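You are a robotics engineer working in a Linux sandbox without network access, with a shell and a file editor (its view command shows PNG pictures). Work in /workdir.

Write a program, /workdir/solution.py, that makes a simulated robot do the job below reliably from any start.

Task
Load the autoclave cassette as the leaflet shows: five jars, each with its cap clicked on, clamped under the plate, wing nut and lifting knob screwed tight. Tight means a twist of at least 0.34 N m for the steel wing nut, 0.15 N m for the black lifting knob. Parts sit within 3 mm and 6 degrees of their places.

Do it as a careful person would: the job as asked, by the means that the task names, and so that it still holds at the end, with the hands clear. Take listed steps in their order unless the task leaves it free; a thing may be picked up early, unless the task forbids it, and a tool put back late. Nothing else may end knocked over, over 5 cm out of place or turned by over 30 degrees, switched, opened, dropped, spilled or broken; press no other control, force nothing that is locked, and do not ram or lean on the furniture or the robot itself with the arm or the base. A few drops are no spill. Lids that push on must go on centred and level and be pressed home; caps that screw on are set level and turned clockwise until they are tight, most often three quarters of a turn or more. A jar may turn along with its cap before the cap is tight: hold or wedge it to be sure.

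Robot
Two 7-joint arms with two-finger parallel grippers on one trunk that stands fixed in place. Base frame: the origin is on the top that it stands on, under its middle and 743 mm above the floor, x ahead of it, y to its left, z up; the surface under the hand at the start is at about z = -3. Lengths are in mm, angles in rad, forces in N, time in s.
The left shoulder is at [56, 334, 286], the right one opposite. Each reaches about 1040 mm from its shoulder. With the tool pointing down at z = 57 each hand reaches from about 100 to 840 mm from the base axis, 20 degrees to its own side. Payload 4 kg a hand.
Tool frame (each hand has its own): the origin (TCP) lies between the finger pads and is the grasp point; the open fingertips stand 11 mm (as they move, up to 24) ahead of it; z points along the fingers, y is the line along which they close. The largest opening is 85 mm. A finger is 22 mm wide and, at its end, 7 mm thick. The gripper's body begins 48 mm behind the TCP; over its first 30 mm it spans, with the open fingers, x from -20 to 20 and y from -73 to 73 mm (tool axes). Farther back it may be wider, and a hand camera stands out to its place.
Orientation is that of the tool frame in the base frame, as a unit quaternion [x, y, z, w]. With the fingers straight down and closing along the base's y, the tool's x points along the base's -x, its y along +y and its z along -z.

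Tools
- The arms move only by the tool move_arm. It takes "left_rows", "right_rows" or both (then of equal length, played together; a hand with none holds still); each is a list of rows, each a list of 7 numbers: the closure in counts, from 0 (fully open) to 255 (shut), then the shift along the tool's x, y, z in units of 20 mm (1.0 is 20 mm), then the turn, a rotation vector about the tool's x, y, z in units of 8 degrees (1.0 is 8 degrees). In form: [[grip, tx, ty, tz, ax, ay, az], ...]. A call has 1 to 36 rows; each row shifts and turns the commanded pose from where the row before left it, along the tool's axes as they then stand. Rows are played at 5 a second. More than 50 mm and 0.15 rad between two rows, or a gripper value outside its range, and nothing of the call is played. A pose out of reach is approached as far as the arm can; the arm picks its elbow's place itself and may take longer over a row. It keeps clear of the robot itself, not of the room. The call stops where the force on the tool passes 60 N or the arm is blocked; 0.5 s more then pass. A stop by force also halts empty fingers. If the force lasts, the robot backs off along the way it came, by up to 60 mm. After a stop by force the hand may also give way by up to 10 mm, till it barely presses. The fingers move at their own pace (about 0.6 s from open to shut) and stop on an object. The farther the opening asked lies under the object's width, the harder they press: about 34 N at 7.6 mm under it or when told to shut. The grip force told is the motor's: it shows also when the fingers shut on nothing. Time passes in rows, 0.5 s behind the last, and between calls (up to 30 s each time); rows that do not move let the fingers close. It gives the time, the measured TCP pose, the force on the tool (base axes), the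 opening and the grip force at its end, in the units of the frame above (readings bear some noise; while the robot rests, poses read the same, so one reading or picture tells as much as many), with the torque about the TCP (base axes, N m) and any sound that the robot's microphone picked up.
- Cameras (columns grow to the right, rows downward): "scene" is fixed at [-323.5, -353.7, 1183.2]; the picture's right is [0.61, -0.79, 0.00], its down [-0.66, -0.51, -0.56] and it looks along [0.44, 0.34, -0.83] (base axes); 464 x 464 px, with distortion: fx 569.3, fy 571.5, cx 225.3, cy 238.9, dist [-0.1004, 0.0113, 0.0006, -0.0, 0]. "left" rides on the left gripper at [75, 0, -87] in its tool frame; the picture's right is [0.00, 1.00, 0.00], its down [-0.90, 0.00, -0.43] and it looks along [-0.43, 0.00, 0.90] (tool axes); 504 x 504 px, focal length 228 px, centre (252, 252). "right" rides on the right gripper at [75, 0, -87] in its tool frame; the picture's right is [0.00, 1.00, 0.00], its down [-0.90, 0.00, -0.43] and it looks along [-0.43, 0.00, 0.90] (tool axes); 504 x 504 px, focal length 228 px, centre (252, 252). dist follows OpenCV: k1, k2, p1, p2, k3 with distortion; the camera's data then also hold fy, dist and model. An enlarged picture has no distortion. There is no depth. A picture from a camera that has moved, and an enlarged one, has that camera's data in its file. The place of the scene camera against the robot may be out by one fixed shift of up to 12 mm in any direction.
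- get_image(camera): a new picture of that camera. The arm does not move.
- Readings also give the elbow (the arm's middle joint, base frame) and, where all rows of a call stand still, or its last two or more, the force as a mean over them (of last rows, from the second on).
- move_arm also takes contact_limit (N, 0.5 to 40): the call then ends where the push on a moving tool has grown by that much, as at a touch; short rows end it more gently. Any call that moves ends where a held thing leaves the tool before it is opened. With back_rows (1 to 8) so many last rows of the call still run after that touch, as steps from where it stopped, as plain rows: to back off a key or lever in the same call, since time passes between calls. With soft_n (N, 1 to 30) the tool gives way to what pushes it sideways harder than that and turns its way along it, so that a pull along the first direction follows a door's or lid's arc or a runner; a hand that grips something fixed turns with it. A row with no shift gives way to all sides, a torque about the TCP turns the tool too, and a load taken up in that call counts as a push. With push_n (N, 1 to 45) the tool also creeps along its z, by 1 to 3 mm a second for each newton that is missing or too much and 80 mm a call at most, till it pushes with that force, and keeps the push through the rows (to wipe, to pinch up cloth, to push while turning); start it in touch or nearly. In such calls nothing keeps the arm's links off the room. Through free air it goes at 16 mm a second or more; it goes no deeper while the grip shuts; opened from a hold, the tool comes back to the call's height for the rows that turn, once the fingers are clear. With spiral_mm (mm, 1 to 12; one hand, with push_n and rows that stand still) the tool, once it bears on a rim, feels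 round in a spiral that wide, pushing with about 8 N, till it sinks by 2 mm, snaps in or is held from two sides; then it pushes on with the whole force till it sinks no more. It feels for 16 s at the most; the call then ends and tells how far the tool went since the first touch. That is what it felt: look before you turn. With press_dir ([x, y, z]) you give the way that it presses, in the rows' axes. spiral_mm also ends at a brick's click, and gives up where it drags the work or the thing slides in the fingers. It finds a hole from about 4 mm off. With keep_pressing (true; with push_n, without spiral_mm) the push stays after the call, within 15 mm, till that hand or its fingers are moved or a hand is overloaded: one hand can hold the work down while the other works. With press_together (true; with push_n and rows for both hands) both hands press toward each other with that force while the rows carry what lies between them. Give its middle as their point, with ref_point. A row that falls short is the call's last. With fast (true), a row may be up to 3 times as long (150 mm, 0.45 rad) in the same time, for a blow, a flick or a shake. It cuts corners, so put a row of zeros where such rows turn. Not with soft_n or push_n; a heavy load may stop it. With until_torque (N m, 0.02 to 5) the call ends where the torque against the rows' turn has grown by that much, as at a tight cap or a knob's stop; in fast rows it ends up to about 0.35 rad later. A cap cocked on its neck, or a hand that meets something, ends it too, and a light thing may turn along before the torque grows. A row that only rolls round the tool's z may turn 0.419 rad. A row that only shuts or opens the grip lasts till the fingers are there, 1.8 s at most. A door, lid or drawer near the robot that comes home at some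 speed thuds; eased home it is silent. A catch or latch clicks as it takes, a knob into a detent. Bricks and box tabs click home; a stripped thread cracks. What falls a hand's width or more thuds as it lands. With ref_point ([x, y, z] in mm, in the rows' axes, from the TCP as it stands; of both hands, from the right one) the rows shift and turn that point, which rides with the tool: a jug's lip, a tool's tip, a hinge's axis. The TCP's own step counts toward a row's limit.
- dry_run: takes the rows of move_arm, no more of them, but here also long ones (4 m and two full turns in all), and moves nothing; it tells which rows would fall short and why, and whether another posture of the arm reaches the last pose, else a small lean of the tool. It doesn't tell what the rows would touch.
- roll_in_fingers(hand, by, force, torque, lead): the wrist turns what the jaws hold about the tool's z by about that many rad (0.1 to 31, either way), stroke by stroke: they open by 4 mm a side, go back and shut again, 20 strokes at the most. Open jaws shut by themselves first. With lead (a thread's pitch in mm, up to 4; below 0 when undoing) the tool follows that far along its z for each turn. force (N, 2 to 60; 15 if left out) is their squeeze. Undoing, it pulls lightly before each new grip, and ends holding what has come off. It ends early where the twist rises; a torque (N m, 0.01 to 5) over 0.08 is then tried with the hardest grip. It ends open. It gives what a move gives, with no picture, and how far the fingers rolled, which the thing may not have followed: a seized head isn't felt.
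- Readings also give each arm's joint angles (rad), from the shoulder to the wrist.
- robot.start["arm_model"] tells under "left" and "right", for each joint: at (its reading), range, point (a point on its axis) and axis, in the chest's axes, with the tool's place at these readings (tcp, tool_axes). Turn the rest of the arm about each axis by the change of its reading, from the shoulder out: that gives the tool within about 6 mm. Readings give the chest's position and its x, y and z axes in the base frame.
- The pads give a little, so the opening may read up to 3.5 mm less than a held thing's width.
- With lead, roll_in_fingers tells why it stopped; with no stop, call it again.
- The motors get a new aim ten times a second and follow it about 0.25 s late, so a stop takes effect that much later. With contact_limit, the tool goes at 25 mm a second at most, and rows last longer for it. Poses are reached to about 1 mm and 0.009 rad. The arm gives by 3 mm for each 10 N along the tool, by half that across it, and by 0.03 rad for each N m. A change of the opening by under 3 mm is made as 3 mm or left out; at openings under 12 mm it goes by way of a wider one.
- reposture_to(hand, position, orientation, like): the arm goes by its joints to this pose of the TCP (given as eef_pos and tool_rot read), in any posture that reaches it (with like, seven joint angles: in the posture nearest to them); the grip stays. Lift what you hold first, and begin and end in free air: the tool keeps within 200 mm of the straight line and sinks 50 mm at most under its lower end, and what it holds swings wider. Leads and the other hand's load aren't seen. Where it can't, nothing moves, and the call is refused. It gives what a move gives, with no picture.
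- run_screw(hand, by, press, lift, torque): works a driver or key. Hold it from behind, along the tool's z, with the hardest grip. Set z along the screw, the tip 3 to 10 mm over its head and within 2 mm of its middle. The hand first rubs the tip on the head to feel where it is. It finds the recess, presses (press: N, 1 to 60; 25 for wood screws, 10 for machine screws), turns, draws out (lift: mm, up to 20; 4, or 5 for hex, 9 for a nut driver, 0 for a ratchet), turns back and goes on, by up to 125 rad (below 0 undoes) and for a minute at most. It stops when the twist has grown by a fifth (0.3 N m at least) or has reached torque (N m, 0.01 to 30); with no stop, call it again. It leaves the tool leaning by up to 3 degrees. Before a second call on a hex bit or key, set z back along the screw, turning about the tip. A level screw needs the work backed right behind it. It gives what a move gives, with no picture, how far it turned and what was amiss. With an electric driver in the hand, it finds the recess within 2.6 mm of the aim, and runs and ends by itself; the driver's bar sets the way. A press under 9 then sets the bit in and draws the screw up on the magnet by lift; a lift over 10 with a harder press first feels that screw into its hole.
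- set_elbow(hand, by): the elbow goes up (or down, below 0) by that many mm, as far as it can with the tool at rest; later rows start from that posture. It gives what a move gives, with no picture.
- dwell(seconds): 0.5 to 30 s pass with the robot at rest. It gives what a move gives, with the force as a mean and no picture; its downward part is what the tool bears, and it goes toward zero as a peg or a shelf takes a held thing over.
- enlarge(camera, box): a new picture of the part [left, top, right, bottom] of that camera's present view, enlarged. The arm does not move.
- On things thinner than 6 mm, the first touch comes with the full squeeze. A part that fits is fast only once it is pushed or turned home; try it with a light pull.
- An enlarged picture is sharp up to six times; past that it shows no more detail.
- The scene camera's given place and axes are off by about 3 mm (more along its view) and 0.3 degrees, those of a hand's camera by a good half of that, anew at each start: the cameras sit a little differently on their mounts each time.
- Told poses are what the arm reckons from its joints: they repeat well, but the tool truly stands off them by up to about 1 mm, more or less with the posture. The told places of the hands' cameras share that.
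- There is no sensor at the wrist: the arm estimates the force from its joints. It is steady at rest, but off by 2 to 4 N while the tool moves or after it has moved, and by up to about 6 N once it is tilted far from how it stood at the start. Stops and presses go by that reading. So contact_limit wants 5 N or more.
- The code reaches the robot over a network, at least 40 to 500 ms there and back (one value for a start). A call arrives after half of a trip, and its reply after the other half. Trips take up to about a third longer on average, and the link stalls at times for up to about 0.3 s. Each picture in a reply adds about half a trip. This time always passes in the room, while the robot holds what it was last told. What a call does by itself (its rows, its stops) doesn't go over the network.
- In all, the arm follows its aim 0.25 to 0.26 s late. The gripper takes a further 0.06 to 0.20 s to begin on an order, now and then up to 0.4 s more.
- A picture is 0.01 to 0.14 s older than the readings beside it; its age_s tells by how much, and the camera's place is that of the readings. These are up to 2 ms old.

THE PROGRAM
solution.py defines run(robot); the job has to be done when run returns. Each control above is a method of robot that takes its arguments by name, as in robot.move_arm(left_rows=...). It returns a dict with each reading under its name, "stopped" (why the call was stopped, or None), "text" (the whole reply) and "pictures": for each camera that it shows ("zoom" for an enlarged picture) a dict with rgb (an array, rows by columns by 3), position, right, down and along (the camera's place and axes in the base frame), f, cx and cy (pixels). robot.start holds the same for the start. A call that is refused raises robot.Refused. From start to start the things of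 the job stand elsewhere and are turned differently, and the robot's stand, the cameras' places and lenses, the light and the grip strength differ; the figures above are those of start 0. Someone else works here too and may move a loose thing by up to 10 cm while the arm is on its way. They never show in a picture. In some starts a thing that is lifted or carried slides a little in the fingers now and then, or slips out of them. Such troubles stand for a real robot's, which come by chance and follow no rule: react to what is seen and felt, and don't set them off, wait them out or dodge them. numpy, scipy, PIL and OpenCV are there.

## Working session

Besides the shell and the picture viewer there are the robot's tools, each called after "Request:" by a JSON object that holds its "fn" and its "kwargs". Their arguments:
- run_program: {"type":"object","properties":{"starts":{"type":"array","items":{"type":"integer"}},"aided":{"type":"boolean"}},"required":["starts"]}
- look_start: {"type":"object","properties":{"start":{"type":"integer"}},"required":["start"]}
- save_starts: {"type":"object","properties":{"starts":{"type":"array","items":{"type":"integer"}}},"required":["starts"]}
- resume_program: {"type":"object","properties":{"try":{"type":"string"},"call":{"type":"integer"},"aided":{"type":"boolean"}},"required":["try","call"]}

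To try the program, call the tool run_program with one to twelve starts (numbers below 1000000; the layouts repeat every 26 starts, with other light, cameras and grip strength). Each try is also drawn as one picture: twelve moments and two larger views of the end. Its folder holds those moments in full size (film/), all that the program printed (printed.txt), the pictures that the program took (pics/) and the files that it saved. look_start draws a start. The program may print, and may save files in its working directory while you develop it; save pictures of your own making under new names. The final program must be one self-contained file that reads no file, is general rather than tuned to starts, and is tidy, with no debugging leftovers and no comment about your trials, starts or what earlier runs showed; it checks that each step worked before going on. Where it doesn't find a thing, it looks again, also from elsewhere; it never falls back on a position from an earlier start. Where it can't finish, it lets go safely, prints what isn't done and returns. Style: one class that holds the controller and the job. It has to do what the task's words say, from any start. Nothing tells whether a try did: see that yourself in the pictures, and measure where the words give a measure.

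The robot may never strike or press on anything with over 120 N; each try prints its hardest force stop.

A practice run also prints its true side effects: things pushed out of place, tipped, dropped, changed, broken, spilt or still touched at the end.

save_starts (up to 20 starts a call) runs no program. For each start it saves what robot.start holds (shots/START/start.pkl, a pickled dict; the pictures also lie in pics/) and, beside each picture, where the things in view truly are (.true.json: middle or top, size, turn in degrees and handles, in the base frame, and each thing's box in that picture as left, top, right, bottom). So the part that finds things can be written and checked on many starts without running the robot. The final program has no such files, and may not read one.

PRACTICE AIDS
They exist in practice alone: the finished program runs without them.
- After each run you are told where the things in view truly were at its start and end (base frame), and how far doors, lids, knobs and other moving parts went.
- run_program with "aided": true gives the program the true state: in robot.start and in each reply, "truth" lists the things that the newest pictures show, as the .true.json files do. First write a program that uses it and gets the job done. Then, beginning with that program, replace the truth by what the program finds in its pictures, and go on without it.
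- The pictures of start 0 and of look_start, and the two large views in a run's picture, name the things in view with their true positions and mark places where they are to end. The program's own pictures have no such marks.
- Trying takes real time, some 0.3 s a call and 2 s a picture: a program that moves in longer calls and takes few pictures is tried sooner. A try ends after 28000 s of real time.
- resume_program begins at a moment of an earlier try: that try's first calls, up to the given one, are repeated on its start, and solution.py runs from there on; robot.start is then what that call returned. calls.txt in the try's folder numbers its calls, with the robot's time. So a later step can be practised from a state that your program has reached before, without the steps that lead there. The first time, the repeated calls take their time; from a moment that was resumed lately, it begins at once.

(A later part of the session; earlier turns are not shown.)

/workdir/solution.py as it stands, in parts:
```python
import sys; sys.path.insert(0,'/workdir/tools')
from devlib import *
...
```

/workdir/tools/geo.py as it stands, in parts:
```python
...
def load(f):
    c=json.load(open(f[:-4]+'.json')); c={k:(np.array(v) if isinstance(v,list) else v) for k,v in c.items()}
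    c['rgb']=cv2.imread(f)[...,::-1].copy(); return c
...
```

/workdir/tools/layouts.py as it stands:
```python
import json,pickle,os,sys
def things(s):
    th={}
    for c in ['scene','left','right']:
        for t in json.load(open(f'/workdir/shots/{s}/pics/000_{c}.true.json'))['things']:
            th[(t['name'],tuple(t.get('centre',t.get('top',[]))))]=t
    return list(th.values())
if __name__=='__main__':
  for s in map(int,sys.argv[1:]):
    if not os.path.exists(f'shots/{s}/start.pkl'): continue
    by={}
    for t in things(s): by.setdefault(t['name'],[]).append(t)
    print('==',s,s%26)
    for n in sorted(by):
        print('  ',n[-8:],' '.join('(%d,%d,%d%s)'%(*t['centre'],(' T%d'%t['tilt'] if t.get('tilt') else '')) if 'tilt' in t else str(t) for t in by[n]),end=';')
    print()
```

View /workdir/out/m1.png

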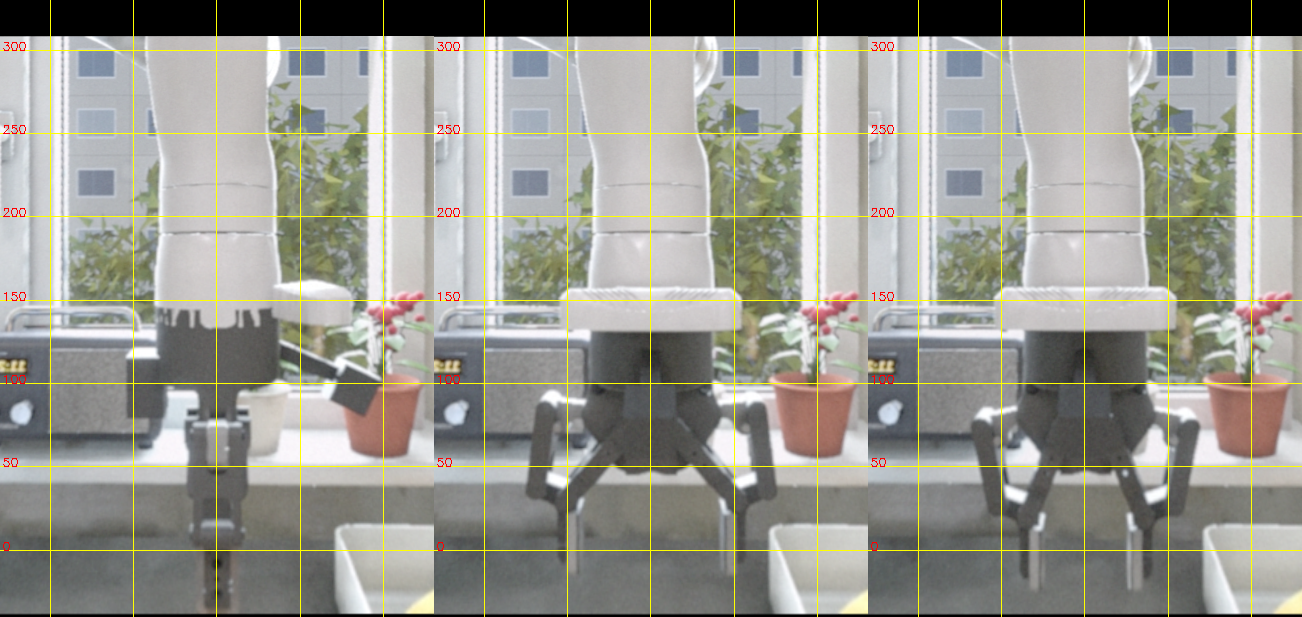

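```bash
cd /workdir
cat > loader.py <<'E'
"""Loads the autoclave cassette: jars, caps, plate, buffer ring, wing nut, lifting knob.

Lengths are in mm, angles in rad.  A pose is a pair (position, 3x3 axes).  A thing
is a namespace with its kind and the pose (p, R) of the middle of its foot.
"""
from types import SimpleNamespace as Record

import cv2
import numpy as np
from scipy.optimize import least_squares
from scipy.spatial.transform import Rotation

HANDS = ("left", "right")
UP = np.array([0.0, 0.0, 1.0])
DOWNWARD = np.diag([-1.0, 1.0, -1.0])
DEG = np.pi / 180
WRIST = 310.0                 # from the wrist's centre to the TCP
WRIST_REACH = (252.0, 712.0)  # from the shoulder to the wrist's centre

# The cassette, with heights counted from the table.
POCKET_CIRCLE = 60.0
FLOOR, ROD_TOP = 12.0, 142.0
SEAT = {"jar": 12.0, "cap": 74.0, "plate": 85.0, "ring": 105.0, "nut": 117.0}
BOARD = np.array([245.0, 290.0, 8.0])

# How each part is taken: the width and the height of the band that the pads hold, how far the
# fingertips should and must pass its middle, the jaws' opening before and during the hold,
# and how far the hand may lean against the part's axis while fitting it.
PARTS = {
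    "jar": Record(radius=25.5, height=70, width=50.6, band=52, depth=(7, 3), ajar=68, shut=0, lean=21),
    "cap": Record(radius=26, height=11.5, width=52, band=5.5, depth=(3.5, -1), ajar=66, shut=44, lean=21),
    "plate": Record(radius=86, height=20, width=33.6, band=13, depth=(6.5, 3), ajar=50, shut=0, lean=11),
    "ring": Record(radius=14, height=12, width=28, band=6, depth=(4, -1), ajar=42, shut=22, lean=11),
    "nut": Record(radius=26, height=21, width=18, band=7, depth=(5, -1), ajar=36, shut=0, lean=1),
    "knob": Record(radius=14, height=34, width=27.5, band=24, depth=(8, 2), ajar=44, shut=0, lean=1),
}


def turn(axis, angle):
    """Rotation matrices about an axis, for one angle or many."""
    return Rotation.from_rotvec(np.multiply.outer(angle, axis)).as_matrix()


def swing(a, b):
    """The least rotation that takes unit vector a to unit vector b."""
    axis = np.cross(a, b)
    size = np.linalg.norm(axis)
    return turn(axis / size if size > 1e-9 else np.array([1.0, 0, 0]), np.arctan2(size, np.dot(a, b)))


def rotvec(R):
    return Rotation.from_matrix(R).as_rotvec()


def wrap(angle):
    return (angle + np.pi) % (2 * np.pi) - np.pi


def ring_of(radius, height, n):
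    """n points round the z axis."""
    a = np.arange(n) * 2 * np.pi / n
    return np.stack([radius * np.cos(a), radius * np.sin(a), np.full(n, float(height))], -1)


def tool_axes(heading, pitch=0.0):
    """Fingers down with the camera behind the heading, then pitched toward the camera."""
    return turn(UP, heading) @ turn(np.array([0, 1.0, 0]), pitch) @ DOWNWARD


def heading_of(R):
    """The heading that the tool would have if it were swung upright."""
    x, z = R[..., 0], R[..., 2]
    flat = x[..., :2] + (x[..., 2] / (1 - z[..., 2]))[..., None] * z[..., :2]
    return np.arctan2(-flat[..., 1], -flat[..., 0])


def fingertip(width):
    """How far the fingertips stand ahead of the TCP at an opening."""
    return np.sqrt(57.15 ** 2 - (width / 2 - 5) ** 2) - 32.1


def hand_spheres(width):
    """Spheres (x, y, z, radius) that cover the hand and wrist; the first twelve are fingertip corners."""
    tip, half = fingertip(width), width / 2
    both = (-1, 1)
    spheres = [(x, s * (half + y), tip, 0) for s in both for x in (-11, 0, 11) for y in (0, 7)]
    spheres += [(x, s * (half + 6.5), tip - z, 6.5) for s in both for x in (-5, 5) for z in (11, 23, 35)]
    for s in both:
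        spheres += [(0, s * (half + 19), tip - 51, 14), (0, s * (half * 0.7 + 31), -56, 14),
                    (0, s * (half * 0.35 + 45), -78, 14), (0, s * (half / 2 + 12), -48, 20), (0, s * 22, -75, 22)]
    spheres += [(0, 0, -z, 40) for z in (120, 150, 180, 210, 240)] + [(0, 0, -275, 50), (0, 0, -WRIST, 55)]
    spheres += [(-44, 0, -92, 17), (-44, 0, -112, 17), (83, 0, -97, 21), (55, 0, -113, 12)]
    spheres += [(62, y, -148, 22) for y in (-30, 0, 30)]
    return np.array(spheres, float)


class CassetteLoader:
    """The arm controller, the vision and the job."""

    def __init__(self, robot):
        self.robot = robot
        self.state = robot.start
        chest = np.array(robot.start["chest position"], float)
        self.shoulder = {}
        for hand in HANDS:
            points = np.array(robot.start["arm_model"][hand]["point"], float)
            self.shoulder[hand] = chest + [*points[0, :2], points[1, 2]]
        self.aim = {hand: self.pose(hand) for hand in HANDS}
        self.opening = dict.fromkeys(HANDS, 85.0)
        self.held = dict.fromkeys(HANDS)
        self.parked = dict.fromkeys(HANDS, False)
        self.sounds = []
        self.table = -3.0
        self.things = []
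        self.boards = []
        self.leaflet = None
        self.cassette = None
        self.filled = {"jar": set(), "cap": set()}
        self.stacked = []

    # ------------------------------------------------------------------ moving

    def call(self, control, **arguments):
        reply = getattr(self.robot, control)(**arguments)
        if "left_eef_pos" in reply:
            self.state = reply
        if reply.get("heard"):
            self.sounds += [sound.strip() for sound in str(reply["heard"]).split(",")]
        return reply

    def pose(self, hand):
        return (np.array(self.state[hand + "_eef_pos"], float),
                Rotation.from_quat(self.state[hand + "_tool_rot"]).as_matrix())

    def rows(self, hand, poses, step, angle=0.145):
        """Rows of move_arm that lead from the commanded pose through the poses."""
        grip = float(np.clip(round((85.2 - self.opening[hand]) / 0.336), 0, 255)) if self.opening[hand] else 255.0
        rows, (p0, R0) = [], self.aim[hand]
        for p, R in poses:
            spin = rotvec(R0.T @ R)
            n = int(max(1, np.ceil(np.linalg.norm(p - p0) / step), np.ceil(np.linalg.norm(spin) / angle)))
            for i in range(n):
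                shift = (R0 @ turn(spin, i / n)).T @ (p - p0) / n
                rows.append([grip, *(shift / 20).tolist(), *(spin / n / (8 * DEG)).tolist()])
            p0, R0 = p, R
        return rows

    def play(self, hand, poses, step=49.0, rest=0, angle=0.145, **options):
        """Moves through the poses.  Returns why the move ended early, or None."""
        start, end = self.aim[hand][0], poses[-1]
        rows = self.rows(hand, list(poses) + [end] * rest, step, angle)
        self.parked[hand] = False
        for first in range(0, len(rows), 36):
            reply = self.call("move_arm", **{hand + "_rows": rows[first:first + 36]}, **options)
            trouble = reply["stopped"] or next((key for key in reply if "out of reach" in key), None)
            if trouble:
                break
        p, R = self.pose(hand)
        way = end[0] - start
        if trouble and "row's line" in trouble and len(poses) == 1 and way.any():
            self.aim[hand] = (start + way * np.dot(p - start, way) / np.dot(way, way), end[1])
        elif trouble:
            self.aim[hand] = (p, R)
        elif rest and not options:
            # The commanded pose is never told, so it is re-estimated whenever the hand rests in free air.
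            error, twist = p - end[0], rotvec(R @ end[1].T)
            gain = 1.0 if np.linalg.norm(error) > 2.5 or np.linalg.norm(twist) > 0.015 else 0.3
            self.aim[hand] = (end[0] + gain * error, turn(twist, gain) @ end[1])
        else:
            self.aim[hand] = end
        return trouble

    def shift(self, hand, by, **options):
        p, R = self.aim[hand]
        return self.play(hand, [(p + by, R)], **options)

    def jaws(self, hand, width):
        """Sets the opening (0 shuts the jaws) and returns the opening reached."""
        self.opening[hand] = width
        self.play(hand, [self.aim[hand]])
        return self.state[hand + "_gripper_width"]

    def feasible(self, hand, poses):
        """Asks the arm whether it can follow the poses from where it stands."""
        rows = self.rows(hand, poses, 400.0, 1.0)
        try:
            return "every row is in reach" in self.call("dry_run", **{hand + "_rows": rows})["text"]
        except self.robot.Refused:
            return False

    def arm_terms(self, hand, p, R):
        """The wrist's distance from the shoulder, its bearing, and the tool's roll from mid-range."""
        wrist = p - WRIST * R[..., 2] - self.shoulder[hand]
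        bearing = np.arctan2(wrist[..., 1], wrist[..., 0])
        return np.linalg.norm(wrist, axis=-1), bearing, wrap(heading_of(R) - bearing - np.pi)

    def in_reach(self, hand, p, R):
        distance, bearing, roll = self.arm_terms(hand, p, R)
        return ((distance > WRIST_REACH[0]) & (distance < WRIST_REACH[1])
                & (np.abs(roll) < 155 * DEG) & (np.abs(bearing) < 125 * DEG))

    def present_roll(self, hand):
        """The roll from mid-range, on the branch that the wrist's joints are on."""
        joints = self.state[hand + "_joint angles"]
        rough = (joints[6] + joints[4] * np.cos(joints[5])) * (-1 if hand == "left" else 1)
        return rough + wrap(self.arm_terms(hand, *self.aim[hand])[2] - rough)

    def sweep(self, hand, start, end, arc):
        """Poses from start to end, straight or round the shoulder, that never roll through the wrist's stop."""
        bearings = [self.arm_terms(hand, *pose)[1] for pose in (start, end)]
        headings = [bearings[0] + self.present_roll(hand), bearings[1] + self.arm_terms(hand, *end)[2]]
        hub = self.shoulder[hand] * [1, 1, 0]
        frames = [turn(UP, -b * arc) for b in bearings]
        places = [F @ (pose[0] - hub) for F, pose in zip(frames, (start, end))]
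        leans = [F @ pose[1][:, 2] for F, pose in zip(frames, (start, end))]

        def pose_at(t):
            F = turn(UP, arc * np.interp(t, (0, 1), bearings))
            lean = F @ (leans[0] + t * (leans[1] - leans[0]))
            R = swing(-UP, lean / np.linalg.norm(lean)) @ tool_axes(np.interp(t, (0, 1), headings) + np.pi)
            return hub + F @ (places[0] + t * (places[1] - places[0])), R

        fine = [pose_at(t) for t in np.linspace(0, 1, 13)]
        rows = max(max(np.linalg.norm(b[0] - a[0]) / 48, np.linalg.norm(rotvec(a[1].T @ b[1])) / 0.14)
                   for a, b in zip(fine, fine[1:])) * 12
        return [pose_at(t) for t in np.linspace(0, 1, int(rows) + 2)]

    def route(self, hand, goal, then=()):
        """The lowest clear way to the goal (up, across, down) that the arm can follow, or None."""
        start = self.aim[hand]
        if np.linalg.norm(goal[0] - start[0]) < 130 and np.linalg.norm(rotvec(start[1].T @ goal[1])) < 0.5:
            ways = [(start[0][2], goal[0][2], 0)]
        else:
            ways = []
        floor = min(start[0][2], goal[0][2])
        for level in np.arange(floor, max(self.table + 380, floor + 1), 20):
            ways += [(max(level, start[0][2]), max(level, goal[0][2]), arc) for arc in (0, 1)]
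        asked = 0
        for z0, z1, arc in dict.fromkeys(ways):
            ends = [(np.r_[p[:2], z], R) for (p, R), z in ((start, z0), (goal, z1))]
            across = self.sweep(hand, *ends, arc)
            points = np.array([p for p, _ in across])
            axes = np.array([R for _, R in across])
            distance = self.arm_terms(hand, points, axes)[0]
            if distance[1:].min() < WRIST_REACH[0] - 4 or distance.max() > WRIST_REACH[1] + 10:
                continue
            below = np.linspace(ends[1][0], goal[0], 8)
            points = np.vstack([points, (points[1:] + points[:-1]) / 2, below])
            axes = np.vstack([axes, axes[1:], [goal[1]] * len(below)])
            if self.clearance(points, axes, self.opening[hand], self.held[hand], ground=True).min() < 12:
                continue
            coarse = across[:-1:max(2, len(across) // 12)]
            if self.feasible(hand, coarse + [ends[1], goal] + list(then)):
                return across[:1] * (2 if z0 > start[0][2] else 0) + across[1:] + [ends[1], goal] * (z1 > goal[0][2])
            asked += 1
            if asked == 3:
                break
        return None

    def travel(self, hand, goal, then=(), rest=2):
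        """Goes to the goal if there is a way there, and on to the poses that are to follow."""
        self.park(HANDS[hand == "left"])
        way = self.route(hand, goal, then)
        return way is not None and not self.play(hand, way, rest=rest)

    def park(self, hand):
        """Moves an idle arm up and out of the other's way."""
        if self.parked[hand]:
            return
        middle = self.cassette.p[1] if self.cassette else 0.0
        if hand == "left":
            places = [(300, 640, 320), (400, 520, 340)]
        else:
            places = [(470, min(-330, middle - 340), 320), (400, -330, 340)]
        for place in places:
            way = self.route(hand, self.outward(hand, place))
            if way and not self.play(hand, way):
                break
        self.parked[hand] = True

    def outward(self, hand, place, roll=0.0, pitch=0.0):
        """The pose at a place whose camera stands on the side away from the shoulder."""
        p = np.array(place, float)
        away = p - self.shoulder[hand]
        return p, tool_axes(np.arctan2(away[1], away[0]) + np.pi + roll, pitch)

    # --------------------------------------------------------------- obstacles

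    def pocket(self, index):
        """The point on the table under a pocket's middle."""
        return self.cassette.p + self.cassette.R @ ring_of(POCKET_CIRCLE, 0, 5)[index]

    def posts(self, without):
        """What stands on the table, as upright cylinders (x, y, radius, top)."""
        posts = [(*s[:2], 50, s[2] + 50) for s in self.shoulder.values()] + [(0, 0, 60, self.table + 110)]
        for thing in self.things:
            if thing is without:
                continue
            part, axis = PARTS[thing.kind], thing.R[:, 2]
            rise = part.radius * np.hypot(*axis[:2])
            if thing.kind == "plate":
                posts += [(*thing.p[:2], 86, thing.p[2] + 5 + rise), (*thing.p[:2], 17, thing.p[2] + 21)]
            else:
                ends = [thing.p + axis * h for h in (0, part.height)]
                top = max(end[2] for end in ends) + rise
                posts += [(*end[:2], part.radius, top) for end in ends[:1 + (rise > 1)]]
        if self.cassette:
            x, y = self.cassette.p[:2]
            posts += [(x, y, 92, self.table + 26), (x, y, 8, self.table + ROD_TOP)]
            posts += [(*self.pocket(i)[:2], 26, self.table + SEAT["plate"]) for i in self.filled["jar"]]
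            tops = {"plate": (86, 90), "ring": (17, 117), "nut": (26, 146), "knob": (14, 172)}
            posts += [(x, y, tops[kind][0], self.table + tops[kind][1]) for kind in self.stacked]
        return np.array(posts, float)

    def ground(self, points, margin=3.0):
        """The height of the table or board under points."""
        height = np.full(points.shape[:-1], self.table)
        for board in self.boards:
            local = np.abs((points - board.p) @ board.R)[..., :2]
            height[(local < BOARD[:2] / 2 + margin).all(-1)] = self.table + BOARD[2]
        return height

    def room_distance(self, points):
        """Distance from the leaflet, and from the basket and the window sill that stand square with it."""
        if self.leaflet is None:
            return np.full(points.shape[:-1], np.inf)
        x, y, z = np.moveaxis((points - self.leaflet.p) @ self.leaflet.R, -1, 0)
        leaflet = np.maximum.reduce([0.45 * z - 0.893 * x, z - 270, np.abs(y) - 225])
        y = y - ((self.cassette.p - self.leaflet.p) @ self.leaflet.R)[1]
        basket = np.maximum.reduce([-x - 35, y + 195, z - 125])
        return np.minimum.reduce([leaflet, basket, y + 590])

    def clearance(self, points, axes, width, held=None, without=None, ground=False):
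        """The least distance of the hand, and of what it holds, from all obstacles, for each pose."""
        spheres = hand_spheres(held.width if held else width)
        if held:
            part = PARTS[held.kind]
            hull = np.vstack([ring_of(r, h, int(r / 3.5) + 1) for h in (0, min(part.height, 4 + 66 * (part.radius < 50)))
                              for r in np.arange(part.radius, -1, -21)])
            spheres = np.vstack([spheres, np.c_[held.p + hull @ held.R.T, np.zeros(len(hull))]])
        world = points[:, None] + np.einsum("nij,sj->nsi", axes, spheres[:, :3])
        posts = self.posts(without)
        side = np.linalg.norm(world[:, :, None, :2] - posts[:, :2], axis=-1) - posts[:, 2]
        above = world[:, :, None, 2] - posts[:, 3]
        distance = np.where((side > 0) & (above > 0), np.hypot(side, above), np.maximum(side, above)).min(-1)
        distance = np.minimum(distance, self.room_distance(world)) - spheres[:, 3]
        height = world[..., 2] - spheres[:, 3] - self.ground(world, 10)
        if not ground:
            height[:, :24] = np.inf
        return np.minimum(distance, height).min(-1)

    # ------------------------------------------------------------ grasp planning

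    def grips(self, thing):
        """All ways to put the pads on a thing: (tool axes, the point between the pads, its width)."""
        part, axis = PARTS[thing.kind], thing.R[:, 2]
        about_y = np.array([0, 1.0, 0])
        if abs(axis[2]) > 0.75:
            if thing.kind == "nut":
                spins = np.add.outer((0, 180), (0, -20, 20, -35, 35)).ravel() * DEG
            else:
                spins = np.arange(0, 360, 15) * DEG
            own = thing.R if axis[2] > 0 else thing.R @ DOWNWARD
            leans = turn(about_y, np.array([0, 10, -10, 20, -20, 30, -30, 38, -38, 46, -46]) * DEG)
            axes = (own @ turn(UP, spins)[:, None] @ leans @ DOWNWARD).reshape(-1, 3, 3)
            band = part.band if axis[2] > 0 or thing.kind != "jar" else part.height - part.band
            return [(axes, thing.p + band * axis, part.width)]
        leans = turn(about_y, np.array([0, 15, -15, 30, -30, 38, -38, 46, -46, 54, -54]) * DEG)
        level = np.arctan2(axis[1], axis[0]) + np.array([0, np.pi])
        rolls = turn(axis, np.array([0, 14, -14]) * DEG)
        across = (rolls[:, None, None] @ turn(UP, level)[:, None] @ leans @ DOWNWARD).reshape(-1, 3, 3)
        grips = [(across, thing.p + (part.height / 2 if thing.kind == "jar" else part.band) * axis, part.width)]
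        if thing.kind == "knob":
            endwise = (turn(UP, level + np.pi / 2)[:, None] @ leans @ DOWNWARD).reshape(-1, 3, 3)
            grips.append((endwise, thing.p + part.height / 2 * axis, part.height))
        return grips

    def grasps(self, thing, hands=HANDS):
        """The clear grasps of a thing that lie in reach, best first."""
        part, found = PARTS[thing.kind], []
        for axes, point, width in self.grips(thing):
            ajar = part.ajar + width - part.width
            x, z = axes[..., 0], axes[..., 2]
            # A leaning pad holds a flat thing with its lower corner.
            corner = np.clip(-20 * x[:, 2], -6, 6) * (point[2] - self.table < 25)
            depth = np.full(len(axes), float(part.depth[0]))
            places = point - corner[:, None] * x - (fingertip(width) - depth[:, None]) * z
            tips = np.vstack([hand_spheres(w)[:24] for w in (width - 2, (width + ajar) / 2, ajar)])
            world = places[:, None] + np.einsum("nij,sj->nsi", axes, tips[:, :3])
            lack = np.maximum(0, (self.ground(world) + 1.8 + tips[:, 3] - world[..., 2]).max(-1)) / -z[:, 2]
            places, depth = places - lack[:, None] * z, depth - lack
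            back = 62 + max(0, part.height - part.band) * 0.9
            room = np.min([self.clearance(places - b * z, axes, ajar, without=thing) for b in (0, back / 2, back)], 0)
            lean = np.arccos(np.clip(-z @ thing.R[:, 2], -1, 1)) / DEG
            tilt = np.arccos(np.clip(-z[:, 2], -1, 1)) / DEG
            skew = np.abs(axes[..., 1] @ thing.R[:, 0]) * (thing.kind == "nut")
            direct = (lean < part.lean) & (skew < 0.05) & ((part.lean > 5) | (tilt < 2))
            cost = (np.where(direct, 0.5 * lean, np.where(lean < 47, 25, 60)) + 0.12 * tilt + 1.5 * lack + 8 * skew
                    + 0.04 * np.maximum(0, 25 - room) ** 2 + 25 * np.abs(axes[:, 2, 1]))
            for hand in hands:
                reach = self.in_reach(hand, places, axes) & self.in_reach(hand, places - back * z, axes)
                distance, _, roll = self.arm_terms(hand, places, axes)
                total = (cost + 5 * self.parked[hand] + 0.8 * roll ** 2 + 8 * np.maximum(0, np.abs(roll) - 2)
                         + 1.2 * np.abs(roll - self.present_roll(hand)) + 0.04 * np.maximum(0, distance - 620)
                         + 0.1 * np.maximum(0, 275 - distance))
                for i in np.flatnonzero(reach & (room > 4) & (depth >= part.depth[1])):
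                    found.append(Record(hand=hand, pose=(places[i], axes[i]), cost=total[i], width=width, ajar=ajar,
                                        hover=(places[i] - back * z[i], axes[i]),
                                        direct=direct[i], rights=lean[i] < 47))
        return sorted(found, key=lambda grasp: grasp.cost)
E
cat > tools/aid.py <<'E'
"""dev only: truth -> loader's records"""
import numpy as np, sys
sys.path.insert(0,'/workdir')
from loader import *
NAMES={'squash paste jar':'jar','gold press-on cap':'cap','clamping plate':'plate','red buffer ring':'ring','steel wing nut':'nut','black lifting knob':'knob'}
def to_thing(t):
    k=NAMES[t['name']]; R=turn(UP,t['yaw']*DEG)
    if t['tilt']>70: R=R@turn(np.array([1.,0,0]),-np.pi/2)
    return Record(kind=k,p=np.array(t['centre'],float)-R[:,2]*PARTS[k].height/2,R=R,tilt=t['tilt'])
def load_world(L,T):
    L.things=[to_thing(t) for t in T if t['name'] in NAMES]
    L.boards=[]
    for t in T:
        if 'base' in t['name']:
            L.table=t['foot_top_z'][0]; L.cassette=Record(kind='cassette',p=np.array([*t['centre'][:2],L.table]),R=turn(UP,(t['yaw']-90)*DEG))
    for t in T:
        R=turn(UP,(t.get('yaw',0)+90)*DEG)
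        if 'board' in t['name']: L.boards.append(Record(kind='board',p=np.array([*t['centre'][:2],L.table]),R=R))
        if 'leaflet' in t['name']: L.leaflet=Record(p=np.array([*t['centre'][:2],L.table])-R[:,0]*96.5,R=R)
def all_truth(s):
    """union over all saved starts of the same layout for the fixed things; loose things from s itself"""
    import glob,json,os
    from layouts import things
    T=things(s); have={t['name'] for t in T}; Z=[t for t in T if 'base' in t['name']][0]['foot_top_z'][0]
    for d in glob.glob('/workdir/shots/*'):
        o=int(os.path.basename(d))
        if o%26==s%26 and o!=s:
            for t in things(o):
                if t['name'] not in have: T.append(t); have.add(t['name'])
    return T
E
sed -i "s#f'shots/{s}/pics#f'/workdir/shots/{s}/pics#" tools/layouts.py
cat > tools/plan_test.py <<'E'
import sys,pickle,time,os; sys.path.insert(0,'/workdir/tools')
from aid import *
class Rb: pass
for s in [0]+list(range(2,26))+[27]:
    rb=Rb(); rb.start=pickle.load(open(f'/workdir/shots/{s}/start.pkl','rb')); L=CassetteLoader(rb); load_world(L,all_truth(s))
    out=[];t0=time.time()
    for t in L.things:
        g=L.grasps(t)
        if not g: out.append(f'{t.kind}{t.p[:2].round()} NONE T{t.tilt}')
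        elif g[0].cost>14 and t.kind!='knob' or t.kind=='knob':
            b=g[0]; out.append(f"{t.kind}{t.p[:2].round()} {b.hand[0]} c{b.cost:.0f} tilt{np.degrees(np.arccos(-b.pose[1][2,2])):.0f} {'D' if b.direct else 'R' if b.rights else 'M'} n{len(g)}")
    print(s,len(L.boards),'L' if L.leaflet else '-','%.1fs'%(time.time()-t0),'; '.join(out).replace('. ',' ').replace('.]',']'))
E
python3 tools/plan_test.py
```

```text
0 1 - 0.6s ring[  88 -255] l c41 tilt46 R n27; knob[ 212 -224] l c56 tilt48 R n61
2 1 L 0.6s knob[100 -77] l c35 tilt46 R n69
3 1 L 0.5s jar[ 38 452] l c32 tilt30 R n23; knob[ 159 -322] l c37 tilt46 R n29
4 0 L 0.6s jar[ 54 448] l c32 tilt30 R n24; cap[134 262] r c19 tilt10 D n71; knob[ 305 -233] l c35 tilt46 R n96
5 0 L 0.6s jar[ 72 445] l c32 tilt30 R n27; nut[ 298 -351] r c30 tilt10 R n41; knob[ 241 -135] l c38 tilt46 R n80
6 1 - 0.6s ring[ 314 -143] NONE T0; nut[ 218 -141] NONE T0; knob[ 147 -105] l c66 tilt0 M n43
7 0 L 0.6s cap[93 13] l c25 tilt20 D n48; knob[ 260 -229] l c35 tilt46 R n84
8 1 L 0.6s cap[142 253] r c18 tilt0 D n29; cap[127 469] l c20 tilt20 D n52; knob[ 260 -255] l c44 tilt48 R n63
9 0 L 0.6s cap[197 424] l c20 tilt20 D n47; knob[ 143 -464] r c38 tilt46 R n26
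10 1 L 0.6s cap[211 449] l c21 tilt20 D n54; cap[454 423] l c19 tilt10 D n34; knob[ 113 -214] l c35 tilt46 R n61
11 0 L 0.6s cap[166 377] r c20 tilt10 D n15; cap[96  8] r c23 tilt20 D n84; knob[ 322 -216] l c63 tilt0 M n70
12 0 L 0.6s cap[165 467] l c16 tilt20 D n56; knob[ 157 -246] l c33 tilt46 R n55
13 0 L 0.5s jar[180 456] l c16 tilt20 D n82; cap[164 338] r c19 tilt10 D n49; nut[ 463 -337] r c19 tiltnan D n50; knob[ 179 -187] l c34 tilt46 R n73
14 1 L 0.5s knob[ 428 -357] r c65 tilt0 M n46
15 1 - 0.5s knob[ 385 -429] r c64 tilt0 M n51
16 0 L 0.5s nut[ 149 -395] r c41 tilt30 R n3; knob[ 249 -178] l c36 tilt46 R n87
17 2 L 0.6s jar[519 586] l c44 tilt48 R n38; jar[155 463] l c16 tilt20 D n69; knob[  79 -213] l c34 tilt46 R n55
18 0 L 0.6s nut[ 178 -313] l c20 tilt0 D n46; knob[ 260 -427] l c42 tilt48 R n32
19 1 L 0.5s knob[ 282 -524] r c42 tilt46 R n37
20 1 L 0.5s ring[ 151 -475] r c31 tilt20 R n50; knob[ 235 -595] r c70 tilt0 M n11
21 0 L 0.5s jar[173 454] l c16 tilt20 D n74; knob[ 233 -177] l c63 tilt0 M n70
22 1 - 0.5s knob[ 82 -38] r c61 tilt48 R n22
23 1 - 0.5s ring[ 104 -236] l c17 tilt10 D n95; knob[ 177 -188] l c63 tilt0 M n57
24 0 L 0.6s nut[ 92 -43] l c34 tilt20 R n74; knob[ 198 -380] l c48 tilt48 R n21
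25 0 L 0.6s cap[210 429] l c20 tilt20 D n61; knob[  81 -393] NONE T90
27 1 L 0.6s nut[ 167 -490] r c35 tilt20 R n27; knob[ 107 -303] NONE T90/workdir/tools/plan_test.py:11: RuntimeWarning: invalid value encountered in arccos
  b=g[0]; out.append(f"{t.kind}{t.p[:2].round()} {b.hand[0]} c{b.cost:.0f} tilt{np.degrees(np.arccos(-b.pose[1][2,2])):.0f} {'D' if b.direct else 'R' if b.rights else 'M'} n{len(g)}")
```

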